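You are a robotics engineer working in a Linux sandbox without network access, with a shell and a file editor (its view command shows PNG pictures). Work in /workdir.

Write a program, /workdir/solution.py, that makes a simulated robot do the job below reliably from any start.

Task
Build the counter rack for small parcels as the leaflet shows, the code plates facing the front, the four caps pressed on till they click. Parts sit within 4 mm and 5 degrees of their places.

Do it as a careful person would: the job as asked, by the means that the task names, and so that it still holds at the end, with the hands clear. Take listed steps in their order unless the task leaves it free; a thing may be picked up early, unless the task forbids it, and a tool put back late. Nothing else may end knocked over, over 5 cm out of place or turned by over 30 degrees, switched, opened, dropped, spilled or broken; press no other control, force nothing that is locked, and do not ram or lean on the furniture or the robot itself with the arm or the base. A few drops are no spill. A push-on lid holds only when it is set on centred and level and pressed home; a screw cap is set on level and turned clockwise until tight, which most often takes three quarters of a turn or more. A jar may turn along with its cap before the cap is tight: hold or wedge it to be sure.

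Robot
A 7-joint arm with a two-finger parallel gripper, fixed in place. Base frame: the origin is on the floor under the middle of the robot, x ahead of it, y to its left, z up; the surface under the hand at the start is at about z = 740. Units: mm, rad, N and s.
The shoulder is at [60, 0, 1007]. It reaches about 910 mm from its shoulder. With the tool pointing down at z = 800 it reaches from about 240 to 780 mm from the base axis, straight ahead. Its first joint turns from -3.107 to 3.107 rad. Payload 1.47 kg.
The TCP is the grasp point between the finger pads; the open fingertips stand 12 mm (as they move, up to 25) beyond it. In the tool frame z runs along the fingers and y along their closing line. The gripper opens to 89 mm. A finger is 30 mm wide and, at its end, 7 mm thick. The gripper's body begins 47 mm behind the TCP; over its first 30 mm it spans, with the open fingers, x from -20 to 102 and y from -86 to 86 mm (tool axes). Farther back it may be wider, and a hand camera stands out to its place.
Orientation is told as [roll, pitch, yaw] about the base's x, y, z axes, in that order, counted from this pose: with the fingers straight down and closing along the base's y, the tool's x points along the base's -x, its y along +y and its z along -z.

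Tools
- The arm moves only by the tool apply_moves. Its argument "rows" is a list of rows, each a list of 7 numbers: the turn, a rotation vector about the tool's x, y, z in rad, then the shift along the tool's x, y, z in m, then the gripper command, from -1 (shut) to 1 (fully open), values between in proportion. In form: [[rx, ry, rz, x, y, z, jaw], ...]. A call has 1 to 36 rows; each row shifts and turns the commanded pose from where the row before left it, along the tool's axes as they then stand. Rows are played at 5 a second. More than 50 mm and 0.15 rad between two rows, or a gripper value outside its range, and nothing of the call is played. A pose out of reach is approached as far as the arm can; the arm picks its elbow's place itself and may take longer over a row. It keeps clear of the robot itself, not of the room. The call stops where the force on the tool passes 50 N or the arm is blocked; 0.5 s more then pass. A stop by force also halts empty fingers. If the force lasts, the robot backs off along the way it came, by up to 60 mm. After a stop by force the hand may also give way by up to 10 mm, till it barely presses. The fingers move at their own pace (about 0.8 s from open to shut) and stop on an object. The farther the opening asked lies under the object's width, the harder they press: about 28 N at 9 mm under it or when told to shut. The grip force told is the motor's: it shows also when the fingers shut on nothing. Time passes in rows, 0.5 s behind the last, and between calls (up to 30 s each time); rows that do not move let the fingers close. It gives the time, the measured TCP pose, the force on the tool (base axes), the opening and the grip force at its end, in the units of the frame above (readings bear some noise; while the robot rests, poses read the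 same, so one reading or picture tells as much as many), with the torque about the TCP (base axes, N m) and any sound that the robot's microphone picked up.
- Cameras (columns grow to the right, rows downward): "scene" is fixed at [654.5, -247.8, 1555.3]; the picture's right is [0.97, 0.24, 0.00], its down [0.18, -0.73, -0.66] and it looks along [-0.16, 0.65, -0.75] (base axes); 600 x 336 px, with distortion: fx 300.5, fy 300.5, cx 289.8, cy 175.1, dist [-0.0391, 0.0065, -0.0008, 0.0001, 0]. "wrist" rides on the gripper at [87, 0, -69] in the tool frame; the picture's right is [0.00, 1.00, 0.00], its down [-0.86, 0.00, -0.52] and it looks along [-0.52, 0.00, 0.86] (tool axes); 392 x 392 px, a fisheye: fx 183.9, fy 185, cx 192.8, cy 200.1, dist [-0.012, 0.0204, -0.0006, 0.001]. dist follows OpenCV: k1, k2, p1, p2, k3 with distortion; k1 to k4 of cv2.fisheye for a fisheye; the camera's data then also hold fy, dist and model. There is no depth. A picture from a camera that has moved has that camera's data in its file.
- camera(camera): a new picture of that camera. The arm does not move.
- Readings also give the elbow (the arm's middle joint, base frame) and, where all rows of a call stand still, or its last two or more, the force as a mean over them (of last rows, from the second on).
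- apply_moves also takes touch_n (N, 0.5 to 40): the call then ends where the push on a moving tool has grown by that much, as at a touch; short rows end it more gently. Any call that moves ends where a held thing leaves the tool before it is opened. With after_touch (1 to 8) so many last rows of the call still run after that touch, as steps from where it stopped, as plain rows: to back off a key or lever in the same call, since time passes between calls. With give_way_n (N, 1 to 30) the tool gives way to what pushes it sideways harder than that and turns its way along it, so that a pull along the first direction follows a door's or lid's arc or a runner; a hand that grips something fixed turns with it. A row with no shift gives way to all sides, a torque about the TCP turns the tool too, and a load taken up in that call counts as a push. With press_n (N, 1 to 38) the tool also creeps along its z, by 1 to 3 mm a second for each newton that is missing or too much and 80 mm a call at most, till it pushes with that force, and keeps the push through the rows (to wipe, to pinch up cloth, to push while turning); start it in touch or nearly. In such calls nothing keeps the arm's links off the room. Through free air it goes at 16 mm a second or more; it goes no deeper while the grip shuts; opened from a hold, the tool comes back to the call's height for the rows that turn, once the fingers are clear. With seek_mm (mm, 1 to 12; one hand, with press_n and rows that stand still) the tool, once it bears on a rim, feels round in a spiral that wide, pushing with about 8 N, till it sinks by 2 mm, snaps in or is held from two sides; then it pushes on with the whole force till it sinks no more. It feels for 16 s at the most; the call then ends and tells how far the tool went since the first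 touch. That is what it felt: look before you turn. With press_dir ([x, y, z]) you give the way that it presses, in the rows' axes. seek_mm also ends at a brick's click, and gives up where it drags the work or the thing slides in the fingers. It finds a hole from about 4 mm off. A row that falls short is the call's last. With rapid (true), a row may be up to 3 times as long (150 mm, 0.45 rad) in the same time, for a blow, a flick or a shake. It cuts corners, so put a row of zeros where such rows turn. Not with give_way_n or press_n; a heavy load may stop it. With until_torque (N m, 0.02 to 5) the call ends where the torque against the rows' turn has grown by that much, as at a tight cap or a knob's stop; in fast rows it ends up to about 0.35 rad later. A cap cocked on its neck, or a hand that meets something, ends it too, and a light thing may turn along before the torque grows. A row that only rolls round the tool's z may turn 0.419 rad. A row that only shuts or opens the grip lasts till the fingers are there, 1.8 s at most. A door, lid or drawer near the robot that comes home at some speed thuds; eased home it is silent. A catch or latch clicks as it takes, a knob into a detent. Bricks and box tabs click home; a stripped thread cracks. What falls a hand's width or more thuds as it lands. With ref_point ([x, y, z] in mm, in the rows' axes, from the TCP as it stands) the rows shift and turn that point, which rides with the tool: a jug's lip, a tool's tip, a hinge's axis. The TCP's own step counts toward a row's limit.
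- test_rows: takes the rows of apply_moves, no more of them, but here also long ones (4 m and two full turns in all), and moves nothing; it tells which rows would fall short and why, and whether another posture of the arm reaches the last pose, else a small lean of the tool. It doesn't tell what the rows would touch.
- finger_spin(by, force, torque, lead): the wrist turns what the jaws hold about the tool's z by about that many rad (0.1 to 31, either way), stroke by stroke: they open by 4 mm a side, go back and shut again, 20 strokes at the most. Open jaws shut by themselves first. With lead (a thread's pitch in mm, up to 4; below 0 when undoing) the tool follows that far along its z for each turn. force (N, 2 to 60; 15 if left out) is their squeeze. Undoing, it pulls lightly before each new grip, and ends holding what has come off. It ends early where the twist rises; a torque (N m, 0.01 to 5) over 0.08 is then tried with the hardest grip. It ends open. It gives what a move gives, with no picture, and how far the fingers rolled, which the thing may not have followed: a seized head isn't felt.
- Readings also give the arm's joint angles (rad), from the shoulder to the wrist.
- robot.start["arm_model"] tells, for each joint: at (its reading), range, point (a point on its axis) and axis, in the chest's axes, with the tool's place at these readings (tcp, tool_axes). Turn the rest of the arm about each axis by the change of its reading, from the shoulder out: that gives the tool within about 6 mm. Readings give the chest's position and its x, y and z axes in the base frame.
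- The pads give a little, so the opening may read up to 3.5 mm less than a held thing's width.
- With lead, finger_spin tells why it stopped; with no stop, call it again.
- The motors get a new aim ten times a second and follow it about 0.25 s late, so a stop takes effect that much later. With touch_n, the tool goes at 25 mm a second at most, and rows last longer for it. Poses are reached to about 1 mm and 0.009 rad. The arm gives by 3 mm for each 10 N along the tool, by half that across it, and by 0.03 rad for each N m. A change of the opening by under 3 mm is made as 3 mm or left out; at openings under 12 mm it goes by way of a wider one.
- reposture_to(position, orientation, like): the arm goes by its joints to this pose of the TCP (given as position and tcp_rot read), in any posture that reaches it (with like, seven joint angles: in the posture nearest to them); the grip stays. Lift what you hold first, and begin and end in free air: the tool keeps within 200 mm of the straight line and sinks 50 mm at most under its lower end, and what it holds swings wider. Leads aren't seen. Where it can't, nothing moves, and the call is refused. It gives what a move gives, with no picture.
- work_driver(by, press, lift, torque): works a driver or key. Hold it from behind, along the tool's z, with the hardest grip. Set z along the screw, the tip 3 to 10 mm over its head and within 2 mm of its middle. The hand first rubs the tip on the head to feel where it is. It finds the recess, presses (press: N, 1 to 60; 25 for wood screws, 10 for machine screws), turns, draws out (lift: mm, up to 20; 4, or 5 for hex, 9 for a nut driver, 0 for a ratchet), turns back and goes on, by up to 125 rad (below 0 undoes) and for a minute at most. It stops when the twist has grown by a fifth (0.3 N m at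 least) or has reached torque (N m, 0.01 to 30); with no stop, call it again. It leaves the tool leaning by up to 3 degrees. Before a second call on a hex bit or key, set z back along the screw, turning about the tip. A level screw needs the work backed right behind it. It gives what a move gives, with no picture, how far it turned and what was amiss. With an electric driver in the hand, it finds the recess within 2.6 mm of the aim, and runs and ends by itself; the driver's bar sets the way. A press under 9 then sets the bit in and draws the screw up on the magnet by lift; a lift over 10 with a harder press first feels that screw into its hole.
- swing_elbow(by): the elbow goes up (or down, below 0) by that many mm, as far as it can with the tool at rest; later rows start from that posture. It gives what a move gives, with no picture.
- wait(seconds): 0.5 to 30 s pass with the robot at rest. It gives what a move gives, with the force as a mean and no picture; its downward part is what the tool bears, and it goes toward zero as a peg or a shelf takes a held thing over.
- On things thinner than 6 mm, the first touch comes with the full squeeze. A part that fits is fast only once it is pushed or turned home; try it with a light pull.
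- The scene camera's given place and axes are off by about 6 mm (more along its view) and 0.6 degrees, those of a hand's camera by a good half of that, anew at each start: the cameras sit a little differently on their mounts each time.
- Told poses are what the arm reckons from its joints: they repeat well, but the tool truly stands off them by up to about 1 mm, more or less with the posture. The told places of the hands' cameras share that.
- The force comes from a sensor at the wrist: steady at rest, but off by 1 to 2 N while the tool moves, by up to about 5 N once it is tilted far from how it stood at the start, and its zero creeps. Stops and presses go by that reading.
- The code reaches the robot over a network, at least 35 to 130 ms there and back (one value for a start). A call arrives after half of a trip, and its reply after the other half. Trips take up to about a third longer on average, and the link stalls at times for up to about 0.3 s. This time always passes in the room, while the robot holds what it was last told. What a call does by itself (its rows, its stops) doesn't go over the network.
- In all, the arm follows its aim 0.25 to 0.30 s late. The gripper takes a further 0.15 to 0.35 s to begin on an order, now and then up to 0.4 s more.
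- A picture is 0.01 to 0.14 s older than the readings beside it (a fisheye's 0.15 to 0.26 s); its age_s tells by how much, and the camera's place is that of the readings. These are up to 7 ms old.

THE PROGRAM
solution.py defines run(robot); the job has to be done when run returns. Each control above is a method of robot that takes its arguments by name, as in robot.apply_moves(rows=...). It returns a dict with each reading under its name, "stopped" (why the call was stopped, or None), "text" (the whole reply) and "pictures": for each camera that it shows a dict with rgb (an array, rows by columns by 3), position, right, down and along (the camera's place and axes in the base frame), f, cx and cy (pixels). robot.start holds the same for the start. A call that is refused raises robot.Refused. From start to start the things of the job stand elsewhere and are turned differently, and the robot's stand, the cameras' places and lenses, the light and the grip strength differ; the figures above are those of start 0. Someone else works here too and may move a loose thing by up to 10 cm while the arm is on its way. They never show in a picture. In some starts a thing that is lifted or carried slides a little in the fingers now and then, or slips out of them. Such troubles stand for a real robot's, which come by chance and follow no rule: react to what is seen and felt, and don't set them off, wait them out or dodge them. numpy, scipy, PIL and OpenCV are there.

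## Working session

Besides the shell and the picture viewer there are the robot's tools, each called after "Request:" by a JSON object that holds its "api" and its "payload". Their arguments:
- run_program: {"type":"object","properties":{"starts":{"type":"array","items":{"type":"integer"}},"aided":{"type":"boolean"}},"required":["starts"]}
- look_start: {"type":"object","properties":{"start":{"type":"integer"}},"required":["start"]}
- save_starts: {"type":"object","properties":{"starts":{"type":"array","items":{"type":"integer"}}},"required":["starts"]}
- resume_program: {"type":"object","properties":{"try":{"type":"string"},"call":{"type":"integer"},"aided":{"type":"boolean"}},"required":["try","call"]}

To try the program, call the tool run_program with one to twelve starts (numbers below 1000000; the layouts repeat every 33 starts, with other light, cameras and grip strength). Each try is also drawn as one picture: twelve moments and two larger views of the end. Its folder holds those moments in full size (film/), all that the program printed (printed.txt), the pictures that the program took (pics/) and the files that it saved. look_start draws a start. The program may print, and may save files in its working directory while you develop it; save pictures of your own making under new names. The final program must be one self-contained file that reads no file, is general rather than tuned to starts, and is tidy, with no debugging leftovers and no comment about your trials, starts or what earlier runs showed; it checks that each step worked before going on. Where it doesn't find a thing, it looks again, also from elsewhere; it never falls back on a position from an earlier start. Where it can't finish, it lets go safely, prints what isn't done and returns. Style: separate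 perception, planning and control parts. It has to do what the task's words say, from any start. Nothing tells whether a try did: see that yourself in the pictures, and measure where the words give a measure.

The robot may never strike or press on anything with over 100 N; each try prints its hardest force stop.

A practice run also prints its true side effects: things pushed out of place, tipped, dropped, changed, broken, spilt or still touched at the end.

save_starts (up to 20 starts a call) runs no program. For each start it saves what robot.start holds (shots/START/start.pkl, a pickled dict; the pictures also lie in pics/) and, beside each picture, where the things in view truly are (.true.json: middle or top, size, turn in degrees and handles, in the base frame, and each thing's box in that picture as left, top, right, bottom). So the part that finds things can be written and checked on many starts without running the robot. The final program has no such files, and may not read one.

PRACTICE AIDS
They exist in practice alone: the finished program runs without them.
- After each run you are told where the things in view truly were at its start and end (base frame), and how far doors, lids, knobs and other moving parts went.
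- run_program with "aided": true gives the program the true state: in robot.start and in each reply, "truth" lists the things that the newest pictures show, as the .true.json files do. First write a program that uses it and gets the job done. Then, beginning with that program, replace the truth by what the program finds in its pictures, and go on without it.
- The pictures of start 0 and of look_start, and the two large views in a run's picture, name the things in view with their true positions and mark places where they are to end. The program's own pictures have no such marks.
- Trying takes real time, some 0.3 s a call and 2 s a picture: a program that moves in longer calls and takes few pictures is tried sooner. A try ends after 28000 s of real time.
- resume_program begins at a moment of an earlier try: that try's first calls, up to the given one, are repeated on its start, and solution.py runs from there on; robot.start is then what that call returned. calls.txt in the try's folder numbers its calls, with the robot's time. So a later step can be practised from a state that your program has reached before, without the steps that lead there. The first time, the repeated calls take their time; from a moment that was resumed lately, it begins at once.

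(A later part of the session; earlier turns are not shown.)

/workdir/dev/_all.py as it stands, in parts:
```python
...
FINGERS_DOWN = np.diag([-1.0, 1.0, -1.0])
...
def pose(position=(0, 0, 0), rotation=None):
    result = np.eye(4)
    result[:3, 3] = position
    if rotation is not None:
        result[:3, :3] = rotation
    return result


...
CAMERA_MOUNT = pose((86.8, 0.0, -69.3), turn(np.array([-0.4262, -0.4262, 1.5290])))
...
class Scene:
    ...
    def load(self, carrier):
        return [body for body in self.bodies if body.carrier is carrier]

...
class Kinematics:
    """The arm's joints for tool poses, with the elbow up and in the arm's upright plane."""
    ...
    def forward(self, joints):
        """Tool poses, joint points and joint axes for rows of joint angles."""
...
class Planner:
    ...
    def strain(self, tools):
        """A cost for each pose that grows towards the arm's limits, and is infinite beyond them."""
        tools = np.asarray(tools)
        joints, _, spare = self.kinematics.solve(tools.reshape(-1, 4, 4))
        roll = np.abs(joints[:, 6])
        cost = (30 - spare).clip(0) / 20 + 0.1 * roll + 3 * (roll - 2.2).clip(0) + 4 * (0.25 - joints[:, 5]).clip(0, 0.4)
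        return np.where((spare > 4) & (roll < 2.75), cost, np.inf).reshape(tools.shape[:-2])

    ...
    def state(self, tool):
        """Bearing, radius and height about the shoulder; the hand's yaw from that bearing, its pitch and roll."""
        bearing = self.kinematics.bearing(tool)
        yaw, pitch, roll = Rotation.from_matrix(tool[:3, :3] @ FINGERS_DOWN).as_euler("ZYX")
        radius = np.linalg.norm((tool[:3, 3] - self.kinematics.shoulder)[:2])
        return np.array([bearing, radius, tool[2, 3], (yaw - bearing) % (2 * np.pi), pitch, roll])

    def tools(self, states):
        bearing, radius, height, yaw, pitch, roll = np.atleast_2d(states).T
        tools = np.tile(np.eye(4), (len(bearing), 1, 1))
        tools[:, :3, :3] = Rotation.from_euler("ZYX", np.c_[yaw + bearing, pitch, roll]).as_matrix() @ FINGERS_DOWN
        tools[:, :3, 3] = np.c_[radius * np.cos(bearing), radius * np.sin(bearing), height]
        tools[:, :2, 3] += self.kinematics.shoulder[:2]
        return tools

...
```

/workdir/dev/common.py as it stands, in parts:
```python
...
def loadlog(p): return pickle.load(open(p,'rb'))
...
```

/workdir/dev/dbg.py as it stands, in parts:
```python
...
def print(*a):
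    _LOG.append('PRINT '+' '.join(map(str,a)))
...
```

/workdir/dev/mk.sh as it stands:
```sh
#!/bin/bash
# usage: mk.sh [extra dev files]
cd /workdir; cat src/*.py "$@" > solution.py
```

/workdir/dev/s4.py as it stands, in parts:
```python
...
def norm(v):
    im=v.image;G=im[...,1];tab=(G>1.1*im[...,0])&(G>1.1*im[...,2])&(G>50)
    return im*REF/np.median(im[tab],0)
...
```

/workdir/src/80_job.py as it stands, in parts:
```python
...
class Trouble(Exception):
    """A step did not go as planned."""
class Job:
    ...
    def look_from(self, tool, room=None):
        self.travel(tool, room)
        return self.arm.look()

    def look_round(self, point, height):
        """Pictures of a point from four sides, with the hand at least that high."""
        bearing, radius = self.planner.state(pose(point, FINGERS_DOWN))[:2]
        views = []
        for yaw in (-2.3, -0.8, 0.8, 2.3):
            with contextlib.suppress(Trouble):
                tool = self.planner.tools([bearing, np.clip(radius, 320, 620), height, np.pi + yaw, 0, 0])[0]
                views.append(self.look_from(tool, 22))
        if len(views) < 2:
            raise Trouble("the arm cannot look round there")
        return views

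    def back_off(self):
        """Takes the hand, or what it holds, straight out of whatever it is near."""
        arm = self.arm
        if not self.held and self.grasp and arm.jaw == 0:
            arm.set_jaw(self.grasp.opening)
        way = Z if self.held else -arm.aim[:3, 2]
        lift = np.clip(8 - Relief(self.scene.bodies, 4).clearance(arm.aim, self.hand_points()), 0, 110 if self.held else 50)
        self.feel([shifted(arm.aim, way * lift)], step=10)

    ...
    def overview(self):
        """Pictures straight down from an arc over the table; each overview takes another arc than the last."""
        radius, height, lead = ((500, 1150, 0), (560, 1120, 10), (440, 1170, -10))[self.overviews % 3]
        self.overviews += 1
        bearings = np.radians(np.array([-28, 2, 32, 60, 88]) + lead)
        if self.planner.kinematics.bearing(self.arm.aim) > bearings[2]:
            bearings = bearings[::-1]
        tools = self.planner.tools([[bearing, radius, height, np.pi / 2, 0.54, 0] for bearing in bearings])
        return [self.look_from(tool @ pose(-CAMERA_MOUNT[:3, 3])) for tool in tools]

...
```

Request:
{"api": "run_program", "payload": {"starts": [5,11,17]}}

```text
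start 5: the program ran to its end; ended at 863 s after 422 calls; force stops 0; side effects: none; picture: runs/030_start5/film.png
truly, at the start (base frame, mm): rack base middle [489.0, 418.0, 762.0], turned -46.0 degrees; rack post middle [343.0, 644.0, 833.0], turned -45.0 degrees; rack post middle [380.0, 607.0, 833.0], turned -45.0 degrees; rack post middle [303.0, 605.0, 833.0], turned -45.0 degrees; rack post middle [340.0, 568.0, 833.0], turned -45.0 degrees; front beam middle [353.0, 248.0, 753.0], turned -39.0 degrees; rear beam middle [416.0, 304.0, 753.0], turned 132.0 degrees; shelf panel middle [199.0, 508.0, 764.0], turned -131.0 degrees; wire back middle [66.0, 649.0, 766.0], turned -130.0 degrees; shelf divider middle [628.0, 277.0, 768.0], turned -45.0 degrees; shelf divider middle [656.0, 249.0, 768.0], turned -45.0 degrees; shelf divider middle [684.0, 221.0, 768.0], turned -45.0 degrees; shelf divider middle [713.0, 192.0, 768.0], turned -45.0 degrees; shelf divider middle [741.0, 164.0, 768.0], turned -45.0 degrees; code plate middle [566.0, 176.0, 763.0], turned -45.0 degrees; code plate middle [640.0, 103.0, 763.0], turned -45.0 degrees
truly, at the end (base frame, mm): rack base middle [489.0, 418.0, 762.0], turned -46.0 degrees; rack post middle [620.0, 371.0, 843.0], turned -46.0 degrees; rack post middle [446.0, 550.0, 843.0], turned -46.0 degrees; rack post middle [532.0, 285.0, 844.0], turned -46.0 degrees; rack post middle [358.0, 464.0, 844.0], turned -46.0 degrees; front beam middle [443.0, 373.0, 853.0], turned -46.0 degrees; rear beam middle [533.0, 461.0, 853.0], turned 134.0 degrees; shelf panel middle [489.0, 418.0, 865.0], turned 134.0 degrees; wire back middle [533.0, 461.0, 892.0], turned 134.0 degrees; shelf divider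 middle [462.0, 446.0, 887.0], turned -46.0 degrees; shelf divider middle [515.0, 392.0, 887.0], turned -46.0 degrees; code plate middle [436.0, 366.0, 774.0], turned -46.0 degrees; code plate middle [436.0, 367.0, 861.0], turned -46.0 degrees; post cap middle [358.0, 464.0, 929.0], turned -46.0 degrees; post cap middle [446.0, 550.0, 928.0], turned 44.0 degrees; post cap middle [620.0, 371.0, 928.0], turned -46.0 degrees
seated 19 calls 423 cpu 159 troubles ['front beam slipped out of the fing*1', 'posture*1', 'slid purple code plate 4*1', 'slid divider 15*1', 'slid divider 4*1']

start 11: the program ran to its end; ended at 1260 s after 594 calls; force stops 0; side effects: none; picture: runs/030_start11/film.png
truly, at the start (base frame, mm): rack base middle [488.0, 432.0, 762.0], turned -50.0 degrees; rack post middle [343.0, 644.0, 833.0], turned -45.0 degrees; rack post middle [380.0, 607.0, 833.0], turned -45.0 degrees; rack post middle [303.0, 605.0, 833.0], turned -45.0 degrees; rack post middle [340.0, 568.0, 833.0], turned -45.0 degrees; front beam middle [298.0, 261.0, 753.0], turned -51.0 degrees; rear beam middle [395.0, 296.0, 753.0], turned 130.0 degrees; shelf panel middle [121.0, 471.0, 763.0], turned 144.0 degrees; wire back middle [272.0, 756.0, 766.0], turned 58.0 degrees; shelf divider middle [628.0, 277.0, 768.0], turned -45.0 degrees; shelf divider middle [656.0, 249.0, 768.0], turned -45.0 degrees; shelf divider middle [684.0, 221.0, 768.0], turned -45.0 degrees; shelf divider middle [713.0, 192.0, 768.0], turned -45.0 degrees; shelf divider middle [741.0, 164.0, 768.0], turned -45.0 degrees; code plate middle [566.0, 176.0, 763.0], turned -45.0 degrees; code plate middle [640.0, 103.0, 763.0], turned -45.0 degrees
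truly, at the end (base frame, mm): rack base middle [488.0, 432.0, 762.0], turned -50.0 degrees; rack post middle [616.0, 377.0, 843.0], turned -140.0 degrees; rack post middle [454.0, 568.0, 843.0], turned -50.0 degrees; rack post middle [521.0, 297.0, 843.0], turned -50.0 degrees; rack post middle [360.0, 488.0, 843.0], turned -50.0 degrees; front beam middle [439.0, 391.0, 853.0], turned -50.0 degrees; rear beam middle [535.0, 472.0, 853.0], turned 130.0 degrees; shelf panel middle [488.0, 433.0, 865.0], turned 130.0 degrees; wire back middle [535.0, 473.0, 892.0], turned 130.0 degrees; shelf divider middle [488.0, 433.0, 779.0], turned -50.0 degrees; shelf divider middle [524.0, 390.0, 779.0], turned -50.0 degrees; shelf divider middle [463.0, 462.0, 887.0], turned -49.0 degrees; shelf divider middle [512.0, 404.0, 887.0], turned -49.0 degrees; code plate middle [431.0, 385.0, 774.0], turned -50.0 degrees; code plate middle [432.0, 385.0, 861.0], turned -50.0 degrees; post cap middle [454.0, 568.0, 928.0], turned -139.0 degrees
seated 19 calls 595 cpu 279 troubles ['slid post 21*1', 'post slipped out of the fingers*1', 'slid post 3*1', 'rear beam slipped out of the finge*1', 'arm was stopped: out of reach*3', 'posture*7', 'rear beam is not where it was seen*1', 'arm was stopped: stopped in row 9:*1', 'slid rear beam 7*1', 'slid divider 7*1', 'slid divider 3*1', 'cap slipped out of the fingers*1']

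start 17: the program ran to its end; ended at 700 s after 366 calls; force stops 0; side effects: none; picture: runs/030_start17/film.png
truly, at the start (base frame, mm): rack base middle [380.0, 397.0, 762.0], turned -47.0 degrees; rack post middle [272.0, 644.0, 833.0], turned -45.0 degrees; rack post middle [309.0, 607.0, 833.0], turned -45.0 degrees; rack post middle [233.0, 605.0, 833.0], turned -45.0 degrees; rack post middle [269.0, 568.0, 833.0], turned -45.0 degrees; front beam middle [241.0, 284.0, 753.0], turned -49.0 degrees; rear beam middle [302.0, 308.0, 753.0], turned 135.0 degrees; shelf panel middle [107.0, 525.0, 764.0], turned 45.0 degrees; wire back middle [102.0, 675.0, 766.0], turned 39.0 degrees; shelf divider middle [557.0, 277.0, 768.0], turned -45.0 degrees; shelf divider middle [585.0, 249.0, 768.0], turned -45.0 degrees; shelf divider middle [614.0, 221.0, 768.0], turned -45.0 degrees; shelf divider middle [642.0, 192.0, 768.0], turned -45.0 degrees; shelf divider middle [670.0, 164.0, 768.0], turned -45.0 degrees; code plate middle [496.0, 176.0, 763.0], turned -45.0 degrees; code plate middle [569.0, 103.0, 763.0], turned -45.0 degrees
truly, at the end (base frame, mm): rack base middle [380.0, 397.0, 762.0], turned -47.0 degrees; rack post middle [510.0, 347.0, 844.0], turned -47.0 degrees; rack post middle [419.0, 263.0, 843.0], turned -47.0 degrees; rack post middle [339.0, 530.0, 844.0], turned -47.0 degrees; rack post middle [249.0, 446.0, 843.0], turned -47.0 degrees; front beam middle [333.0, 353.0, 853.0], turned -47.0 degrees; rear beam middle [424.0, 439.0, 853.0], turned 133.0 degrees; shelf panel middle [379.0, 397.0, 865.0], turned -47.0 degrees; wire back middle [424.0, 439.0, 892.0], turned 133.0 degrees; shelf divider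 middle [342.0, 437.0, 779.0], turned -47.0 degrees; shelf divider middle [380.0, 397.0, 779.0], turned -47.0 degrees; shelf divider middle [418.0, 356.0, 779.0], turned -47.0 degrees; shelf divider middle [353.0, 425.0, 887.0], turned -47.0 degrees; shelf divider middle [405.0, 369.0, 887.0], turned -47.0 degrees; code plate middle [326.0, 346.0, 774.0], turned -47.0 degrees; code plate middle [326.0, 346.0, 861.0], turned -47.0 degrees
seated 19 calls 367 cpu 134 troubles ['slid post 25*1', 'slid wire back 5*1']
```

```bash
cd /workdir && grep -nE "TROUBLE|EXAMINED|POSTURE|ELBOW|GRASP (rear|cap|post)|SEATED (rear|post)|stop: [^N]*(block|reach)" runs/030_start11/log.txt | cut -c1-190 | sed -n 6,62p
```

```text
100:[125   243] SEATED post (-0.3 -0.2 0.0 | 0.0 0.1 0.0)
102:[127   246] GRASP post at [  0.   0. 175.] out [0. 0. 1.] w 16 tilt 0 slant 0 depth 48 open 38 -> step
116:[142   276] SEATED post (0.5 0.3 0.0 | 0.0 0.1 0.0)
118:[144   280] GRASP post at [  0.   0. 175.] out [0. 0. 1.] w 16 tilt 10 slant 10 depth 48 open 38 -> step
124:[152   300] TROUBLE the post slipped out of the fingers
129:[171   349]   EXAMINED 1.03 [628. 417. 762.] up[ 0.9  0.4 -0.2]
133:[173   367] GRASP post at [ -8.   0. 125.] out [-1. -0. -0.] w 16 tilt 20 slant 11 depth 14 open 38 -> table[714.  66. 751.] up[0. 1. 0.]
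147:[190   396] GRASP post at [ -8.   0. 125.] out [-1. -0. -0.] w 16 tilt -40 slant 40 depth 14 open 38 -> step
161:[205   423] SEATED post (0.0 0.1 0.1 | -0.0 0.2 0.1)
164:[207   430] GRASP rear beam at [ 0.  0. 26.] out [0. 0. 1.] w 11.8 tilt 0 slant 0 depth 8.5 open 34 -> step
170:[215   443] TROUBLE the rear beam slipped out of the fingers
172:[219   450] ELBOW 1.236
176:[235   491]   EXAMINED 1.05 [381. 280. 757.] up[-0.6 -0.6  0.6]
187:[245   524] TROUBLE the arm was stopped: out of reach
189:[264   545] TROUBLE the arm was stopped: out of reach
191:[279   563] POSTURE [ 0.8 -0.3  0.   2.1 -0.2  1.1 -0.1] None
192:[280   568] TROUBLE the arm was stopped: out of reach
195:[292   590] ELBOW -1.21
196:[297   615] POSTURE [ 0.8 -0.1 -0.   1.8 -0.   1.4  0. ] None
198:[299   621] TROUBLE the rear beam is not where it was seen
200:[302   632] POSTURE [ 0.8 -0.1 -0.1  1.8 -0.   1.4  0. ] None
204:[320   677]   EXAMINED 1.43 [382. 280. 753.] up[-0.7 -0.7  0. ]
206:[323   701] POSTURE [ 1.  -0.1  0.1  1.8  0.   1.4 -0. ] None
209:[325   707] GRASP rear beam at [125.2 -11.9  23. ] out [-0. -1. -0.] w 23.8 tilt -40 slant 40 depth 5.2 open 46 -> table[370. 330. 740.] up[0. 0. 1.]
214:[332   721] POSTURE [ 0.9 -0.1  0.1  1.8  0.   1.4 -0. ] None
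215:[333   724]   follow {} stop: row 9:he arm was blocked (a left (85.5 -23.5 -62.3 | 3.0 -6.7 -2.6) F [-0.4 -0.1 -0.8] w 24.1 
216:[333   724] TROUBLE the arm was stopped: stopped in row 9: the arm was blocked (arm near the robot's body); the commanded pose is now the measured one
218:[343   740] ELBOW 0.618
220:[348   764] POSTURE [ 0.5 -0.1  0.1  1.7 -0.   1.5  0. ] None
228:[361   791] POSTURE [ 0.9 -0.1 -0.1  1.8 -0.   1.4  0. ] None
231:[363   794] GRASP rear beam at [ 0.  0. 26.] out [0. 0. 1.] w 11.8 tilt 0 slant 0 depth 8.5 open 34 -> step
247:[378   825] SEATED rear beam (-0.6 -0.4 0.2 | 0.1 -0.5 -0.1)
365:[487  1038] GRASP cap at [ 0.   0.  14.5] out [0. 0. 1.] w 23 tilt 0 slant 0 depth 11.5 open 45 -> step
371:[495  1051] TROUBLE the cap slipped out of the fingers
373:[499  1056] ELBOW 1.168
377:[515  1097]   EXAMINED 1.09 [584. 198. 756.] up[0.4 0.9 0. ]
379:[516  1107] ELBOW 0.312
382:[518  1114] GRASP cap at [11.5  0.   7.2] out [1. 0. 0.] w 23 tilt -30 slant 30 depth 15 open 45 -> step
401:[536  1147] GRASP cap at [ 0.   0.  14.5] out [0. 0. 1.] w 23 tilt 10 slant 10 depth 11.5 open 45 -> step
421:[555  1187] GRASP cap at [ 0.   0.  14.5] out [0. 0. 1.] w 23 tilt 0 slant 0 depth 11.5 open 45 -> step
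441:[574  1222] GRASP cap at [ 0.   0.  14.5] out [0. 0. 1.] w 23 tilt 10 slant 10 depth 11.5 open 45 -> step
```

```bash
cd /workdir && cat src/50_kinematics.py
```

```text
# ======================================================================================
# Planning: the arm's reach
# ======================================================================================


class Kinematics:
    """The arm's joints for tool poses, with the elbow up and in the arm's upright plane."""

    FREE = [0, 1, 3, 4, 5, 6]

    def __init__(self, start):
        model = start["arm_model"]
        chest = pose(start["chest position"], np.array(start["chest axes"]).T)
        self.rest, self.limits = np.array(model["at"]), np.array(model["range"])
        self.points = apply(chest, model["point"])
        self.axes = unit(np.array(model["axis"]) @ chest[:3, :3].T)
        self.tool = chest @ pose(model["tcp"], Rotation.from_matrix(np.array(model["tool_axes"]).T).as_matrix())
        self.shoulder = self.points[1]
        self.span = np.linalg.norm(self.points[[3, 4]] - self.points[[1, 3]], axis=1).sum()

    def forward(self, joints):
        """Tool poses, joint points and joint axes for rows of joint angles."""
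        count = len(joints)
        frame = np.tile(np.eye(4), (count, 1, 1))
        points, axes = np.zeros((2, count, 7, 3))
        for i, (point, axis) in enumerate(zip(self.points, self.axes)):
            points[:, i], axes[:, i] = frame[:, :3] @ np.r_[point, 1], frame[:, :3, :3] @ axis
            step = np.tile(np.eye(4), (count, 1, 1))
            step[:, :3, :3] = turn(np.outer(joints[:, i] - self.rest[i], axis))
            step[:, :3, 3] = point - step[:, :3, :3] @ point
            frame = frame @ step
        return frame @ self.tool, points, axes

    def bearing(self, tool):
        return np.arctan2(tool[..., 1, 3] - self.shoulder[1], tool[..., 0, 3] - self.shoulder[0])

    def solve(self, tools):
        """Joint angles, joint points and the reach to spare (below 0: out of reach) for each pose."""
        tools = np.asarray(tools)
        joints = np.tile([0, 0.3, 0, 1.6, 0, 1.2, 0], (len(tools), 1))
        joints[:, 0] = self.bearing(tools)
        joints[:, 6] = joints[:, 0] - np.arctan2(-tools[:, 0, 1], tools[:, 1, 1]) - np.pi
        for _ in range(30):
            reached, points, axes = self.forward(joints)
            miss = np.c_[(tools - reached)[:, :3, 3] / 300,
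                         turn_vector(tools[:, :3, :3] @ reached[:, :3, :3].transpose(0, 2, 1))]
            if np.abs(miss).max() < 1e-4:
                break
            slopes = np.concatenate([np.cross(axes, reached[:, None, :3, 3] - points) / 300, axes], 2)[:, self.FREE]
            normal = slopes @ slopes.transpose(0, 2, 1) + 1e-3 * np.eye(6)
            step = np.linalg.solve(normal, slopes @ miss[..., None])[..., 0]
            joints[:, self.FREE] += step * np.minimum(1, 0.4 / (np.abs(step).max(1, keepdims=True) + 1e-9))
            joints[:, 3] = joints[:, 3].clip(0.45)
        joints[:, 6] = (joints[:, 6] + np.pi) % (2 * np.pi) - np.pi
        spare = self.span - np.linalg.norm(points[:, 4] - self.shoulder, axis=1)
        allowed = ((joints > self.limits[:, 0] + 0.04) & (joints < self.limits[:, 1] - 0.04)).all(1)
        return joints, points, np.where(allowed & (np.abs(miss).max(1) < 2e-3), spare, -1.0)
```

```bash
cd /workdir && cat > dev/t_q.py <<'E'
import pickle,sys,glob,numpy as np
np.set_printoptions(precision=1,suppress=True,linewidth=200)
L=pickle.load(open(glob.glob(f'/workdir/runs/{sys.argv[1]}*')[0]+'/log.pkl','rb'))
for i in range(int(sys.argv[2]),int(sys.argv[3])):
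    n,k,r=L[i]
    if n=='camera':continue
    p=np.array(r['position']);print(i,n[:5],len(k.get('rows',[])),'b %.2f r %.0f z %.0f'%(np.arctan2(p[1],p[0]-60),np.hypot(p[0]-60,p[1]),p[2]),np.array(r['tcp_rot']),np.array(r['joint angles']),'OOR'*('out of reach' in r['text']),(r['stopped'] or '')[:30])
E
python dev/t_q.py 030_start11 228 300; python - <<'E'
import pickle
L=pickle.load(open('/workdir/runs/030_start11/log.pkl','rb'));print(L[0][2]['arm_model']['range']);print(L[245][2]['text'][:600])
E
```

```text
228 apply 18 b 0.71 r 426 z 848 [-0.   0.   1.6] [ 0.1  0.   0.6  2.4 -0.   0.7  2.3]  
230 apply 18 b 0.71 r 426 z 849 [0.  0.  3.1] [ 0.1  0.   0.6  2.4 -0.   0.7  0.8]  
232 apply 19 b 0.71 r 426 z 849 [-0.  -0.  -1.6] [ 0.2  0.   0.5  2.4 -0.   0.7 -0.8]  
234 apply 14 b 0.71 r 426 z 849 [ 0.   0.  -0.1] [ 0.2  0.   0.6  2.4 -0.   0.7 -2.3]  
236 apply 24 b 0.77 r 356 z 803 [ 1.   0.  -0.8] [ 2.8 -1.1 -2.2  3.   0.1 -1.6 -2.5]  
237 apply 23 b 0.77 r 423 z 989 [ 0.3  0.  -1.8] [ 3.1 -0.7 -1.6  1.9  2.1 -1.5 -2.7] OOR 
238 apply 7 b 0.77 r 425 z 993 [ 0.3  0.  -1.8] [ 3.1 -0.7 -1.6  1.8  2.1 -1.5 -2.7] OOR 
239 apply 7 b 0.76 r 426 z 996 [ 0.3  0.  -1.8] [ 3.1 -0.7 -1.6  1.8  2.1 -1.5 -2.7] OOR 
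240 apply 7 b 0.76 r 428 z 1000 [ 0.3  0.  -1.9] [ 3.1 -0.7 -1.6  1.8  2.1 -1.5 -2.7] OOR 
241 apply 7 b 0.76 r 428 z 1002 [ 0.3  0.  -1.9] [ 3.1 -0.7 -1.6  1.8  2.1 -1.5 -2.7] OOR 
242 apply 7 b 0.76 r 430 z 1006 [ 0.3  0.  -1.9] [ 3.1 -0.7 -1.6  1.8  2.1 -1.5 -2.7] OOR 
243 apply 7 b 0.76 r 431 z 1009 [ 0.3  0.1 -1.9] [ 3.1 -0.7 -1.6  1.8  2.1 -1.5 -2.7] OOR 
244 apply 7 b 0.75 r 432 z 1010 [ 0.3  0.  -1.9] [ 3.1 -0.7 -1.6  1.7  2.1 -1.5 -2.7] OOR 
245 apply 17 b 0.77 r 358 z 809 [ 1.   0.  -0.8] [ 3.  -0.9 -2.3  3.   0.2 -1.5 -2.2] OOR 
246 apply 2 b 0.77 r 358 z 809 [ 1.   0.  -0.8] [ 3.  -0.9 -2.3  3.   0.2 -1.5 -2.2]  
247 apply 24 b 0.77 r 423 z 998 [ 0.3  0.  -1.8] [ 3.1 -0.7 -1.6  1.8  2.1 -1.5 -2.8] OOR 
248 apply 7 b 0.77 r 423 z 1001 [ 0.3  0.  -1.8] [ 3.1 -0.7 -1.6  1.8  2.1 -1.5 -2.7] OOR 
249 apply 7 b 0.76 r 425 z 1004 [ 0.3  0.  -1.9] [ 3.1 -0.7 -1.6  1.8  2.1 -1.5 -2.7] OOR 
250 apply 7 b 0.76 r 427 z 1007 [ 0.3  0.  -1.9] [ 3.1 -0.7 -1.6  1.8  2.1 -1.5 -2.7] OOR 
251 apply 7 b 0.76 r 428 z 1011 [ 0.3  0.  -1.9] [ 3.1 -0.7 -1.6  1.8  2.1 -1.5 -2.7] OOR 
252 apply 7 b 0.76 r 428 z 1012 [ 0.3  0.  -1.9] [ 3.1 -0.7 -1.6  1.8  2.1 -1.5 -2.7] OOR 
253 apply 7 b 0.76 r 429 z 1013 [ 0.3  0.  -1.9] [ 3.1 -0.7 -1.6  1.7  2.1 -1.5 -2.7] OOR 
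254 apply 7 b 0.76 r 429 z 1014 [ 0.3  0.  -1.9] [ 3.1 -0.7 -1.6  1.7  2.1 -1.5 -2.7] OOR 
255 apply 13 b 0.76 r 430 z 1015 [ 0.3  0.  -1.9] [ 3.1 -0.7 -1.6  1.7  2.1 -1.5 -2.7] OOR 
256 apply 7 b 0.76 r 430 z 1017 [ 0.3  0.1 -1.9] [ 3.1 -0.7 -1.6  1.7  2.1 -1.5 -2.7] OOR 
257 apply 7 b 0.76 r 431 z 1021 [ 0.3  0.1 -1.9] [ 3.1 -0.7 -1.6  1.7  2.1 -1.5 -2.7] OOR 
258 apply 6 b 0.75 r 433 z 1022 [ 0.3  0.1 -2. ] [ 3.1 -0.7 -1.6  1.7  2.1 -1.5 -2.7] OOR 
259 apply 6 b 0.75 r 433 z 1024 [ 0.3  0.1 -2. ] [ 3.1 -0.7 -1.6  1.7  2.1 -1.5 -2.7] OOR 
260 apply 6 b 0.75 r 433 z 1024 [ 0.3  0.1 -2. ] [ 3.1 -0.7 -1.6  1.7  2.1 -1.5 -2.7] OOR 
261 apply 6 b 0.75 r 434 z 1026 [ 0.3  0.1 -2. ] [ 3.1 -0.7 -1.6  1.7  2.1 -1.5 -2.7] OOR 
262 apply 6 b 0.75 r 434 z 1028 [ 0.3  0.1 -2. ] [ 3.1 -0.7 -1.6  1.7  2.2 -1.5 -2.7] OOR 
263 apply 6 b 0.75 r 435 z 1029 [ 0.3  0.1 -2. ] [ 3.1 -0.7 -1.6  1.7  2.2 -1.5 -2.7] OOR 
264 apply 13 b 0.75 r 434 z 1029 [ 0.3  0.1 -2. ] [ 3.1 -0.7 -1.6  1.7  2.2 -1.5 -2.7] OOR 
265 apply 2 b 0.75 r 435 z 1029 [ 0.3  0.1 -2. ] [ 3.1 -0.7 -1.6  1.7  2.2 -1.5 -2.7]  
266 apply 6 b 0.75 r 435 z 1031 [ 0.3  0.1 -2. ] [ 3.1 -0.7 -1.6  1.7  2.2 -1.5 -2.7] OOR 
267 apply 6 b 0.75 r 435 z 1032 [ 0.2  0.1 -2. ] [ 3.1 -0.7 -1.6  1.6  2.2 -1.5 -2.7] OOR 
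268 apply 6 b 0.75 r 436 z 1033 [ 0.2  0.1 -2. ] [ 3.1 -0.7 -1.6  1.6  2.2 -1.5 -2.7] OOR 
269 apply 6 b 0.75 r 436 z 1034 [ 0.2  0.1 -2. ] [ 3.1 -0.7 -1.6  1.6  2.2 -1.6 -2.7] OOR 
270 apply 6 b 0.75 r 436 z 1035 [ 0.2  0.1 -2. ] [ 3.1 -0.7 -1.6  1.6  2.2 -1.6 -2.7] OOR 
271 apply 6 b 0.75 r 437 z 1036 [ 0.2  0.1 -2. ] [ 3.1 -0.7 -1.6  1.6  2.2 -1.6 -2.7] OOR 
272 apply 6 b 0.75 r 437 z 1038 [ 0.2  0.1 -2.1] [ 3.1 -0.7 -1.6  1.6  2.2 -1.6 -2.7] OOR 
273 apply 6 b 0.75 r 437 z 1039 [ 0.2  0.1 -2.1] [ 3.1 -0.7 -1.6  1.6  2.2 -1.6 -2.7] OOR 
274 apply 18 b 0.75 r 438 z 1039 [ 0.2  0.1 -2.1] [ 3.1 -0.7 -1.6  1.6  2.2 -1.6 -2.7] OOR 
275 apply 6 b 0.75 r 438 z 1040 [ 0.2  0.1 -2.1] [ 3.1 -0.7 -1.6  1.6  2.2 -1.6 -2.7] OOR 
276 apply 6 b 0.75 r 438 z 1041 [ 0.2  0.1 -2.1] [ 3.1 -0.7 -1.6  1.6  2.2 -1.6 -2.7] OOR 
277 apply 5 b 0.74 r 439 z 1044 [ 0.2  0.1 -2.1] [ 3.1 -0.7 -1.6  1.6  2.2 -1.6 -2.7] OOR 
278 apply 5 b 0.74 r 439 z 1045 [ 0.2  0.1 -2.1] [ 3.1 -0.7 -1.6  1.6  2.2 -1.6 -2.7] OOR 
279 repos 0 b 0.74 r 440 z 1045 [ 0.2  0.1 -2.1] [ 0.8 -0.3  0.   2.1 -0.2  1.1 -0.1]  
280 apply 18 b 1.74 r 449 z 1017 [ 0.   0.5 -3. ] [ 2.3 -0.  -0.3  2.  -0.5  1.4  2. ] OOR 
281 apply 2 b 1.74 r 449 z 1017 [ 0.   0.5 -3. ] [ 2.3 -0.  -0.3  2.  -0.5  1.4  2. ]  
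282 apply 6 b 1.45 r 441 z 1065 [0.  0.5 2.9] [ 2.1 -0.  -0.3  1.8 -0.5  1.5  2. ]  
284 apply 8 b 0.96 r 441 z 1066 [0.  0.5 2.4] [ 1.8 -0.  -0.5  1.8 -0.5  1.5  2. ]  
286 apply 8 b 0.47 r 441 z 1066 [0.  0.5 2. ] [ 1.5 -0.  -0.7  1.8 -0.5  1.5  2. ]  
288 apply 8 b -0.05 r 442 z 1067 [-0.   0.5  1.4] [ 1.1 -0.  -0.9  1.8 -0.5  1.6  2. ]  
290 apply 8 b -0.58 r 442 z 1066 [0.  0.5 0.9] [ 0.9 -0.1 -1.2  1.8 -0.6  1.6  2. ]  
292 swing 0 b -0.58 r 442 z 1066 [0.  0.5 0.9] [ 0.9 -0.1 -1.2  1.8 -0.6  1.6  2. ] OOR 
293 apply 36 b 0.10 r 399 z 940 [ 0.5  0.3 -3. ] [ 1.4 -0.5 -0.9  2.4 -1.   1.2  1. ]  
294 apply 36 b 0.77 r 356 z 817 [ 1.   0.  -0.8] [ 1.8 -0.5 -1.2  3.  -3.1  0.6  1. ]  
295 apply 3 b 0.77 r 357 z 802 [ 1.   0.  -0.8] [ 1.9 -0.6 -1.6  3.  -3.1  0.7  0.8]  
296 apply 25 b 0.77 r 461 z 1089 [ 0.  -0.  -2.4] [ 1.8 -0.1 -1.   1.8 -0.1  1.5  0.1]  
297 repos 0 b 0.77 r 461 z 1089 [ 0.  -0.  -2.4] [ 0.8 -0.1 -0.   1.8 -0.   1.4  0. ]  
298 apply 23 b 0.77 r 355 z 804 [ 1.   0.  -0.8] [ 1.9 -0.7 -1.6  3.  -3.1  0.7  0.7]  
[[-3.05433, 3.05433], [-2.02458, 2.05949], [-3.05433, 3.05433], [-0.05236, 3.15905], [-3.05433, 3.05433], [-1.65806, 3.10669], [-3.05433, 3.05433]]
clock: 524.2
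position: [316.4, 249.7, 809.2]
tcp_rot: [0.969, 0.007, -0.804]
force: [-0.2, -0.3, 0.4]
ft_torque: [-0.05, -0.02, -0.04]
grip_width: 21.2
finger_force: 0.1
joint angles: [2.991, -0.892, -2.265, 3.042, 0.161, -1.504, -2.244]
elbow: [311.9, 3.1, 1164.9]
out of reach, approached as far as the arm can: row 15 (row 15: the arm would meet the robot's body; short by 6.0 mm and 0.035 rad)
joints allow a turn about the tool's z of: [6.109, -0.873]
chest position: [-0.1, -0.1, 1007.0]
chest axes: [[1.0, 0.0, 0.0], [0.0, 1.0, 0.0], [0.0, 0.0, 1.0]]
```

```bash
cd /workdir && cat > dev/t_w.py <<'E'
exec(open('/workdir/dev/common.py').read())
ok=[];
for d in sorted(glob.glob('/workdir/runs/0[23]*')):
    try:L=loadlog(d+'/log.pkl')
    except Exception:continue
    if 'arm_model' not in L[0][2]:continue
    K=Kinematics(L[0][2]);R=[(i,l[2]) for i,l in enumerate(L) if l[0]=='apply_moves']
    q=np.array([r['joint angles'] for _,r in R]);_,P,_=K.forward(q);w=P[:,4]-K.shoulder;rad=np.hypot(w[:,0],w[:,1])
    bad=(abs(q[:,2])>1.4)|(abs(q[:,4])>2.3)
    ok+=list(rad[~bad])
    for k in np.flatnonzero(bad[1:]&~bad[:-1])+1:print(d[14:],R[k][0],'wrist r %.0f -> %.0f z %.0f'%(rad[k-1],rad[k],w[k,2]),q[k-1].round(1),q[k].round(1))
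print(np.sort(ok)[[0,5,10,20,50,100,200,500]].round(),len(ok))
E
python dev/t_w.py
```

```text
024_start8 12 wrist r 449 -> 406 z 229 [-0.5  0.4  0.7  2.   0.4  1.1 -0.9] [-1.8 -0.6  1.4  1.9  0.1  1.1  1.3]
025_start16 2 wrist r 277 -> 453 z 256 [-1.4 -0.8  0.8  2.1  0.5  1.7  2.5] [-2.3 -0.4  1.9  1.7 -0.1  1.4  1.7]
026_start15 53 wrist r 538 -> 480 z -59 [-0.2  0.8 -0.1  1.6  0.6  1.6 -2.7] [-1.7 -0.9  2.3  1.9  2.8 -0.8 -1.1]Traceback (most recent call last):
  File "/workdir/dev/t_w.py", line 8, in <module>
    q=np.array([r['joint angles'] for _,r in R]);_,P,_=K.forward(q);w=P[:,4]-K.shoulder;rad=np.hypot(w[:,0],w[:,1])
                                                       ~~~~~~~~~^^^
  File "/workdir/dev/_all.py", line 1275, in forward
    step[:, :3, :3] = turn(np.outer(joints[:, i] - self.rest[i], axis))
                                    ~~~~~~^^^^^^
IndexError: too many indices for array: array is 1-dimensional, but 2 were indexed
```

```bash
cd /workdir && sed -i "s/    q=np.array(\[r/    if len(R)<3:continue\n    q=np.array([r/" dev/t_w.py && python dev/t_w.py
```

```text
024_start8 12 wrist r 449 -> 406 z 229 [-0.5  0.4  0.7  2.   0.4  1.1 -0.9] [-1.8 -0.6  1.4  1.9  0.1  1.1  1.3]
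025_start16 2 wrist r 277 -> 453 z 256 [-1.4 -0.8  0.8  2.1  0.5  1.7  2.5] [-2.3 -0.4  1.9  1.7 -0.1  1.4  1.7]
026_start15 53 wrist r 538 -> 480 z -59 [-0.2  0.8 -0.1  1.6  0.6  1.6 -2.7] [-1.7 -0.9  2.3  1.9  2.8 -0.8 -1.1]
029_start17 86 wrist r 494 -> 224 z -26 [-1.   0.9  0.8  1.8  0.4  1.1 -2.2] [-1.2 -0.1  2.   2.8 -0.1 -0.3 -2.9]
029_start18 131 wrist r 522 -> 570 z 36 [ 0.9  0.9 -0.6  1.7 -1.   0.6  2.2] [-0.8  1.   0.9  1.4 -3.1 -0.5  1.9]
030_start11 236 wrist r 351 -> 137 z -104 [ 0.2  0.   0.6  2.4 -0.   0.7 -2.3] [ 2.8 -1.1 -2.2  3.   0.1 -1.6 -2.5]
030_start11 294 wrist r 301 -> 192 z -0 [ 1.4 -0.5 -0.9  2.4 -1.   1.2  1. ] [ 1.8 -0.5 -1.2  3.  -3.1  0.6  1. ]
030_start11 298 wrist r 386 -> 188 z -26 [ 1.8 -0.1 -1.   1.8 -0.1  1.5  0.1] [ 1.9 -0.7 -1.6  3.  -3.1  0.7  0.7]
030_start11 321 wrist r 351 -> 268 z 66 [ 0.5  0.   0.2  2.4 -0.   0.7 -2.3] [ 0.4 -0.2  0.6  2.7 -2.5  0.1 -0.5]
030_start11 326 wrist r 256 -> 297 z 28 [ 1.  -0.2 -0.   2.7 -2.3  0.1 -0.7] [ 1.   0.  -0.   2.6 -2.5  0.2 -0.4]
030_start11 346 wrist r 511 -> 216 z -57 [ 1.4  0.5  0.8  1.4 -0.8  1.6  2.1] [-1.2  1.2  1.3  2.9 -2.7  0.9  1.7]
030_start11 359 wrist r 124 -> 529 z 77 [ 0.1  0.7  0.5  3.   0.1 -1.4 -0.3] [ 1.   0.6 -0.3  1.6 -2.9 -1.   1.7]
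030_start5 239 wrist r 270 -> 340 z 75 [ 0.7 -0.   0.4  2.7 -1.9  0.4  2.4] [ 2.4 -0.3 -1.6  2.4 -0.4  0.7 -1.1]
[124. 156. 184. 219. 266. 301. 329. 390.] 5755
```

```bash
cd /workdir && python - <<'E'
import pickle,glob,re
for d in sorted(glob.glob('/workdir/runs/0[23]*')):
    try:L=pickle.load(open(d+'/log.pkl','rb'))
    except Exception:continue
    prev=False
    for i,l in enumerate(L):
        if l[0]!='apply_moves':continue
        m=re.search(r'out of reach.*',l[2]['text'])
        if m and not prev:print(d[14:],i,m.group(0)[48:170],[round(q,1) for q in l[2]['joint angles']])
        prev=bool(m)
E
```

```text
026_start15 55 row 15 (row 15: joint 3, 5 at its end (1 is at the shoulder); short by 14.0 mm and 0.14 rad) [-2.7, -0.3, 3.1, 1.5, 3.1, -1.2, -2.8]
026_start15 59 row 1 (row 1: joint 3, 5 at its end (1 is at the shoulder); short by 7.0 mm and 0.087 rad) [-2.7, -0.3, 3.1, 1.4, 3.1, -1.3, -2.8]
029_start17 35 row 12 (row 12: the arm would meet the robot's body; short by 26.0 mm and 0.052 rad) [0.6, -0.0, 1.3, 2.0, -0.5, 1.4, 2.0]
030_start11 237 row 14 (row 14: joint 1 at its end (1 is at the shoulder); short by 5.0 mm and 0.035 rad) [3.1, -0.7, -1.6, 1.9, 2.1, -1.5, -2.7]
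030_start11 247 row 16 (row 16: joint 1 at its end (1 is at the shoulder); short by 15.0 mm and 0.087 rad) [3.1, -0.7, -1.6, 1.8, 2.1, -1.5, -2.8]
030_start11 266 row 1 (row 1: joint 1 at its end (1 is at the shoulder); short by 15.0 mm and 0.105 rad) [3.1, -0.7, -1.6, 1.7, 2.2, -1.5, -2.7]
```

```bash
cd /workdir && python - <<'E'
import sys
sys.path.insert(0,'/workdir/dev'); from ed import sub
sub('50','''        spare = self.span - np.linalg.norm(points[:, 4] - self.shoulder, axis=1)
''','''        wrist = points[:, 4] - self.shoulder
        spare = np.minimum(self.span - np.linalg.norm(wrist, axis=1), np.linalg.norm(wrist[:, :2], axis=1) - self.BODY_RADIUS)
''')
sub('50','''    FREE = [0, 1, 3, 4, 5, 6]
''','''    FREE = [0, 1, 3, 4, 5, 6]
    BODY_RADIUS = 195.0
''')
sub('60','''0.1 * roll + 3 * (roll - 2.2).clip(0) + 4 * (0.25 - joints[:, 5]).clip(0, 0.4)''','''0.1 * roll + 3 * (roll - 2.2).clip(0) + 6 * (0.4 - joints[:, 5]).clip(0, 0.7)''')
s=open('src/80_job.py').read()
a=s.index('    def look_round(');b=s.index('    def back_off(')
s=s[:a]+'''    def look_from_each(self, tools, room, least):
        """Pictures from as many of the poses as the arm can get to."""
        views = []
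        for tool in tools:
            with contextlib.suppress(Trouble):
                views.append(self.look_from(tool, room))
        if len(views) < least:
            raise Trouble("the arm cannot get a view")
        return views

    def look_round(self, point, height):
        """Pictures of a point from four sides, with the hand at least that high."""
        bearing, radius = self.planner.state(pose(point, FINGERS_DOWN))[:2]
        states = [[bearing, np.clip(radius, 320, 620), height, np.pi + yaw, 0, 0] for yaw in (-2.3, -0.8, 0.8, 2.3)]
        return self.look_from_each(self.planner.tools(states), 22, 2)

'''+s[b:]
s=s.replace('''        return [self.look_from(tool @ pose(-CAMERA_MOUNT[:3, 3])) for tool in tools]''','''        return self.look_from_each(tools @ pose(-CAMERA_MOUNT[:3, 3]), None, 4)''')
s=s.replace('((500, 1150, 0), (560, 1120, 10), (440, 1170, -10))','((500, 1150, 0), (560, 1140, -8), (460, 1170, -16))')
open('src/80_job.py','w').write(s)
E
echo "_DROP=dict(p=0.3,kinds=None,seed=0)" > dev/_cfg.py; dev/mk.sh dev/dbg.py dev/_cfg.py dev/drop.py
```

```text
(no output)
```

Request:
{"api": "run_program", "payload": {"starts": [21,23,24,26]}}

```text
start 21: the program ran to its end; ended at 3227 s after 1250 calls; force stops 0; side effects: none; picture: runs/031_start21/film.png
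truly, at the start (base frame, mm): rack base middle [416.0, 433.0, 762.0], turned -45.0 degrees; rack post middle [272.0, 644.0, 833.0], turned -45.0 degrees; rack post middle [309.0, 607.0, 833.0], turned -45.0 degrees; rack post middle [233.0, 605.0, 833.0], turned -45.0 degrees; rack post middle [269.0, 568.0, 833.0], turned -45.0 degrees; front beam middle [244.0, 283.0, 753.0], turned 141.0 degrees; rear beam middle [318.0, 322.0, 753.0], turned 132.0 degrees; shelf panel middle [107.0, 525.0, 764.0], turned 45.0 degrees; wire back middle [119.0, 737.0, 766.0], turned 66.0 degrees; shelf divider middle [557.0, 277.0, 768.0], turned -45.0 degrees; shelf divider middle [585.0, 249.0, 768.0], turned -45.0 degrees; shelf divider middle [614.0, 221.0, 768.0], turned -45.0 degrees; shelf divider middle [642.0, 192.0, 768.0], turned -45.0 degrees; shelf divider middle [670.0, 164.0, 768.0], turned -45.0 degrees; code plate middle [496.0, 176.0, 763.0], turned -45.0 degrees; code plate middle [569.0, 103.0, 763.0], turned -45.0 degrees
truly, at the end (base frame, mm): rack base middle [417.0, 432.0, 762.0], turned -45.0 degrees; rack post middle [550.0, 388.0, 843.0], turned -45.0 degrees; rack post middle [463.0, 299.0, 843.0], turned -45.0 degrees; rack post middle [372.0, 563.0, 843.0], turned -45.0 degrees; rack post middle [285.0, 475.0, 843.0], turned -45.0 degrees; front beam middle [372.0, 386.0, 853.0], turned -45.0 degrees; rear beam middle [460.0, 475.0, 853.0], turned 135.0 degrees; shelf panel middle [417.0, 431.0, 865.0], turned -45.0 degrees; wire back middle [119.0, 737.0, 766.0], turned 66.0 degrees; shelf divider middle [378.0, 471.0, 779.0], turned -45.0 degrees; shelf divider middle [417.0, 431.0, 779.0], turned -45.0 degrees; shelf divider middle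 [432.0, 366.0, 787.0], turned -45.0 degrees; shelf divider middle [537.0, 346.0, 757.0], turned -45.0 degrees; shelf divider middle [670.0, 164.0, 768.0], turned -45.0 degrees; code plate middle [366.0, 379.0, 774.0], turned -45.0 degrees; code plate middle [366.0, 378.0, 861.0], turned -45.0 degrees
seated 12 calls 1250 cpu 1209 troubles ['divider slipped out of the fingers*4', 'divider cannot be gripped where it*21', 'divider did not come between the f*4', 'slid divider 39*1', 'posture*4', 'slid divider 18*1', 'post slipped out of the fingers*2', 'st was not found*10', 'slid post 37*1', 'front beam slipped out of the fing*2', 'e is no free way for the arm*2', 'shelf panel slipped out of the fin*1']

start 23: the program ran to its end; ended at 3215 s after 1114 calls; force stops 0; side effects: none; picture: runs/031_start23/film.png
truly, at the start (base frame, mm): rack base middle [580.0, 267.0, 762.0], turned -43.0 degrees; rack post middle [414.0, 503.0, 833.0], turned -45.0 degrees; rack post middle [450.0, 466.0, 833.0], turned -45.0 degrees; rack post middle [374.0, 463.0, 833.0], turned -45.0 degrees; rack post middle [411.0, 426.0, 833.0], turned -45.0 degrees; front beam middle [355.0, 194.0, 753.0], turned -46.0 degrees; rear beam middle [435.0, 202.0, 753.0], turned -49.0 degrees; shelf panel middle [249.0, 383.0, 764.0], turned 45.0 degrees; wire back middle [374.0, 662.0, 766.0], turned -151.0 degrees; shelf divider middle [699.0, 136.0, 768.0], turned -45.0 degrees; shelf divider middle [727.0, 107.0, 768.0], turned -45.0 degrees; shelf divider middle [755.0, 79.0, 768.0], turned -45.0 degrees; shelf divider middle [783.0, 51.0, 768.0], turned -45.0 degrees; shelf divider middle [812.0, 23.0, 768.0], turned -45.0 degrees; code plate middle [637.0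, 35.0, 763.0], turned -45.0 degrees; code plate middle [711.0, -39.0, 763.0], turned -45.0 degrees
truly, at the end (base frame, mm): rack base middle [580.0, 267.0, 762.0], turned -43.0 degrees; rack post middle [714.0, 228.0, 843.0], turned -43.0 degrees; rack post middle [530.0, 397.0, 843.0], turned -43.0 degrees; rack post middle [630.0, 137.0, 843.0], turned -43.0 degrees; rack post middle [446.0, 306.0, 843.0], turned -43.0 degrees; front beam middle [354.0, 194.0, 753.0], turned -46.0 degrees; rear beam middle [505.0, 248.0, 769.0], turned -143.0 degrees; shelf panel middle [249.0, 383.0, 764.0], turned 45.0 degrees; wire back middle [374.0, 662.0, 766.0], turned -151.0 degrees; shelf divider middle [538.0, 306.0, 779.0], turned -43.0 degrees; shelf divider middle [581.0, 267.0, 779.0], turned -43.0 degrees; shelf divider middle [621.0, 229.0, 779.0], turned -43.0 degrees; shelf divider middle [783.0, 51.0, 768.0], turned -45.0 degrees; shelf divider middle [812.0, 23.0, 768.0], turned -45.0 degrees; code plate middle [531.0, 212.0, 774.0], turned -42.0 degrees; code plate middle [711.0, -39.0, 763.0], turned -45.0 degrees
seated 8 calls 1115 cpu 1159 troubles ['divider slipped out of the fingers*1', 'post slipped out of the fingers*1', 'st was not found*12', 'posture*1', 'rear beam slipped out of the finge*1', 'rear beam cannot be gripped where *15']

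start 24: the program ran to its end; ended at 645 s after 264 calls; force stops 0; side effects: none; picture: runs/031_start24/film.png
truly, at the start (base frame, mm): rack base middle [510.0, 356.0, 762.0], turned 130.0 degrees; rack post middle [378.0, 609.0, 833.0], turned -45.0 degrees; rack post middle [415.0, 572.0, 833.0], turned -45.0 degrees; rack post middle [339.0, 569.0, 833.0], turned -45.0 degrees; rack post middle [375.0, 532.0, 833.0], turned -45.0 degrees; front beam middle [307.0, 241.0, 753.0], turned -43.0 degrees; rear beam middle [387.0, 294.0, 753.0], turned 136.0 degrees; shelf panel middle [214.0, 489.0, 764.0], turned 45.0 degrees; wire back middle [143.0, 623.0, 766.0], turned 70.0 degrees; shelf divider middle [663.0, 242.0, 768.0], turned -45.0 degrees; shelf divider middle [692.0, 214.0, 768.0], turned -45.0 degrees; shelf divider middle [720.0, 185.0, 768.0], turned -45.0 degrees; shelf divider middle [748.0, 157.0, 768.0], turned -45.0 degrees; shelf divider middle [776.0, 129.0, 768.0], turned -45.0 degrees; code plate middle [602.0, 141.0, 763.0], turned -45.0 degrees; code plate middle [675.0, 67.0, 763.0], turned -45.0 degrees
truly, at the end (base frame, mm): rack base middle [511.0, 356.0, 762.0], turned 130.0 degrees; rack post middle [378.0, 609.0, 833.0], turned -45.0 degrees; rack post middle [415.0, 572.0, 833.0], turned -45.0 degrees; rack post middle [339.0, 569.0, 833.0], turned -45.0 degrees; rack post middle [375.0, 532.0, 833.0], turned -45.0 degrees; front beam middle [307.0, 241.0, 753.0], turned -43.0 degrees; rear beam middle [387.0, 294.0, 753.0], turned 136.0 degrees; shelf panel middle [214.0, 489.0, 764.0], turned 45.0 degrees; wire back middle [143.0, 623.0, 766.0], turned 70.0 degrees; shelf divider middle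 [547.0, 313.0, 779.0], turned -50.0 degrees; shelf divider middle [488.0, 385.0, 765.0], turned -50.0 degrees; shelf divider middle [720.0, 185.0, 768.0], turned -45.0 degrees; shelf divider middle [748.0, 157.0, 768.0], turned -45.0 degrees; shelf divider middle [776.0, 129.0, 768.0], turned -45.0 degrees; code plate middle [568.0, 404.0, 774.0], turned 130.0 degrees; code plate middle [675.0, 67.0, 763.0], turned -45.0 degrees
seated 2 calls 265 cpu 274 troubles ['divider slipped out of the fingers*1', 'divider did not come between the f*1', 'divider cannot be gripped where it*14']

start 26: the program ran to its end; ended at 1179 s after 528 calls; force stops 0; side effects: none; picture: runs/031_start26/film.png
truly, at the start (base frame, mm): rack base middle [436.0, 390.0, 762.0], turned -37.0 degrees; rack post middle [308.0, 609.0, 833.0], turned -45.0 degrees; rack post middle [344.0, 572.0, 833.0], turned -45.0 degrees; rack post middle [268.0, 569.0, 833.0], turned -45.0 degrees; rack post middle [305.0, 532.0, 833.0], turned -45.0 degrees; front beam middle [241.0, 244.0, 753.0], turned -32.0 degrees; rear beam middle [308.0, 313.0, 753.0], turned 140.0 degrees; shelf panel middle [143.0, 489.0, 764.0], turned 45.0 degrees; wire back middle [80.0, 617.0, 766.0], turned 44.0 degrees; shelf divider middle [593.0, 242.0, 768.0], turned -45.0 degrees; shelf divider middle [621.0, 214.0, 768.0], turned -45.0 degrees; shelf divider middle [649.0, 185.0, 768.0], turned -45.0 degrees; shelf divider middle [677.0, 157.0, 768.0], turned -45.0 degrees; shelf divider middle [706.0, 129.0, 768.0], turned -45.0 degrees; code plate middle [531.0, 141.0, 763.0], turned -45.0 degrees; code plate middle [605.0, 67.0, 763.0], turned -45.0 degrees
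truly, at the end (base frame, mm): rack base middle [436.0, 390.0, 762.0], turned -37.0 degrees; rack post middle [573.0, 365.0, 843.0], turned -37.0 degrees; rack post middle [373.0, 515.0, 843.0], turned -37.0 degrees; rack post middle [498.0, 266.0, 843.0], turned -37.0 degrees; rack post middle [298.0, 416.0, 843.0], turned -37.0 degrees; front beam middle [397.0, 339.0, 853.0], turned -37.0 degrees; rear beam middle [473.0, 440.0, 853.0], turned 143.0 degrees; shelf panel middle [435.0, 390.0, 865.0], turned -37.0 degrees; wire back middle [473.0, 440.0, 892.0], turned -37.0 degrees; shelf divider middle [480.0, 356.0, 779.0], turned -37.0 degrees; shelf divider middle [405.0, 413.0, 887.0], turned -37.0 degrees; shelf divider middle [466.0, 367.0, 887.0], turned -37.0 degrees; code plate middle [391.0, 331.0, 774.0], turned -37.0 degrees; code plate middle [391.0, 332.0, 861.0], turned -37.0 degrees; post cap middle [373.0, 515.0, 928.0], turned 53.0 degrees; post cap middle [298.0, 416.0, 928.0], turned -126.0 degrees
seated 19 calls 529 cpu 299 troubles ['divider slipped out of the fingers*2', 'rear beam slipped out of the finge*1', 'rear beam does not sit where it wa*1', 'shelf panel slipped out of the fin*1']
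```

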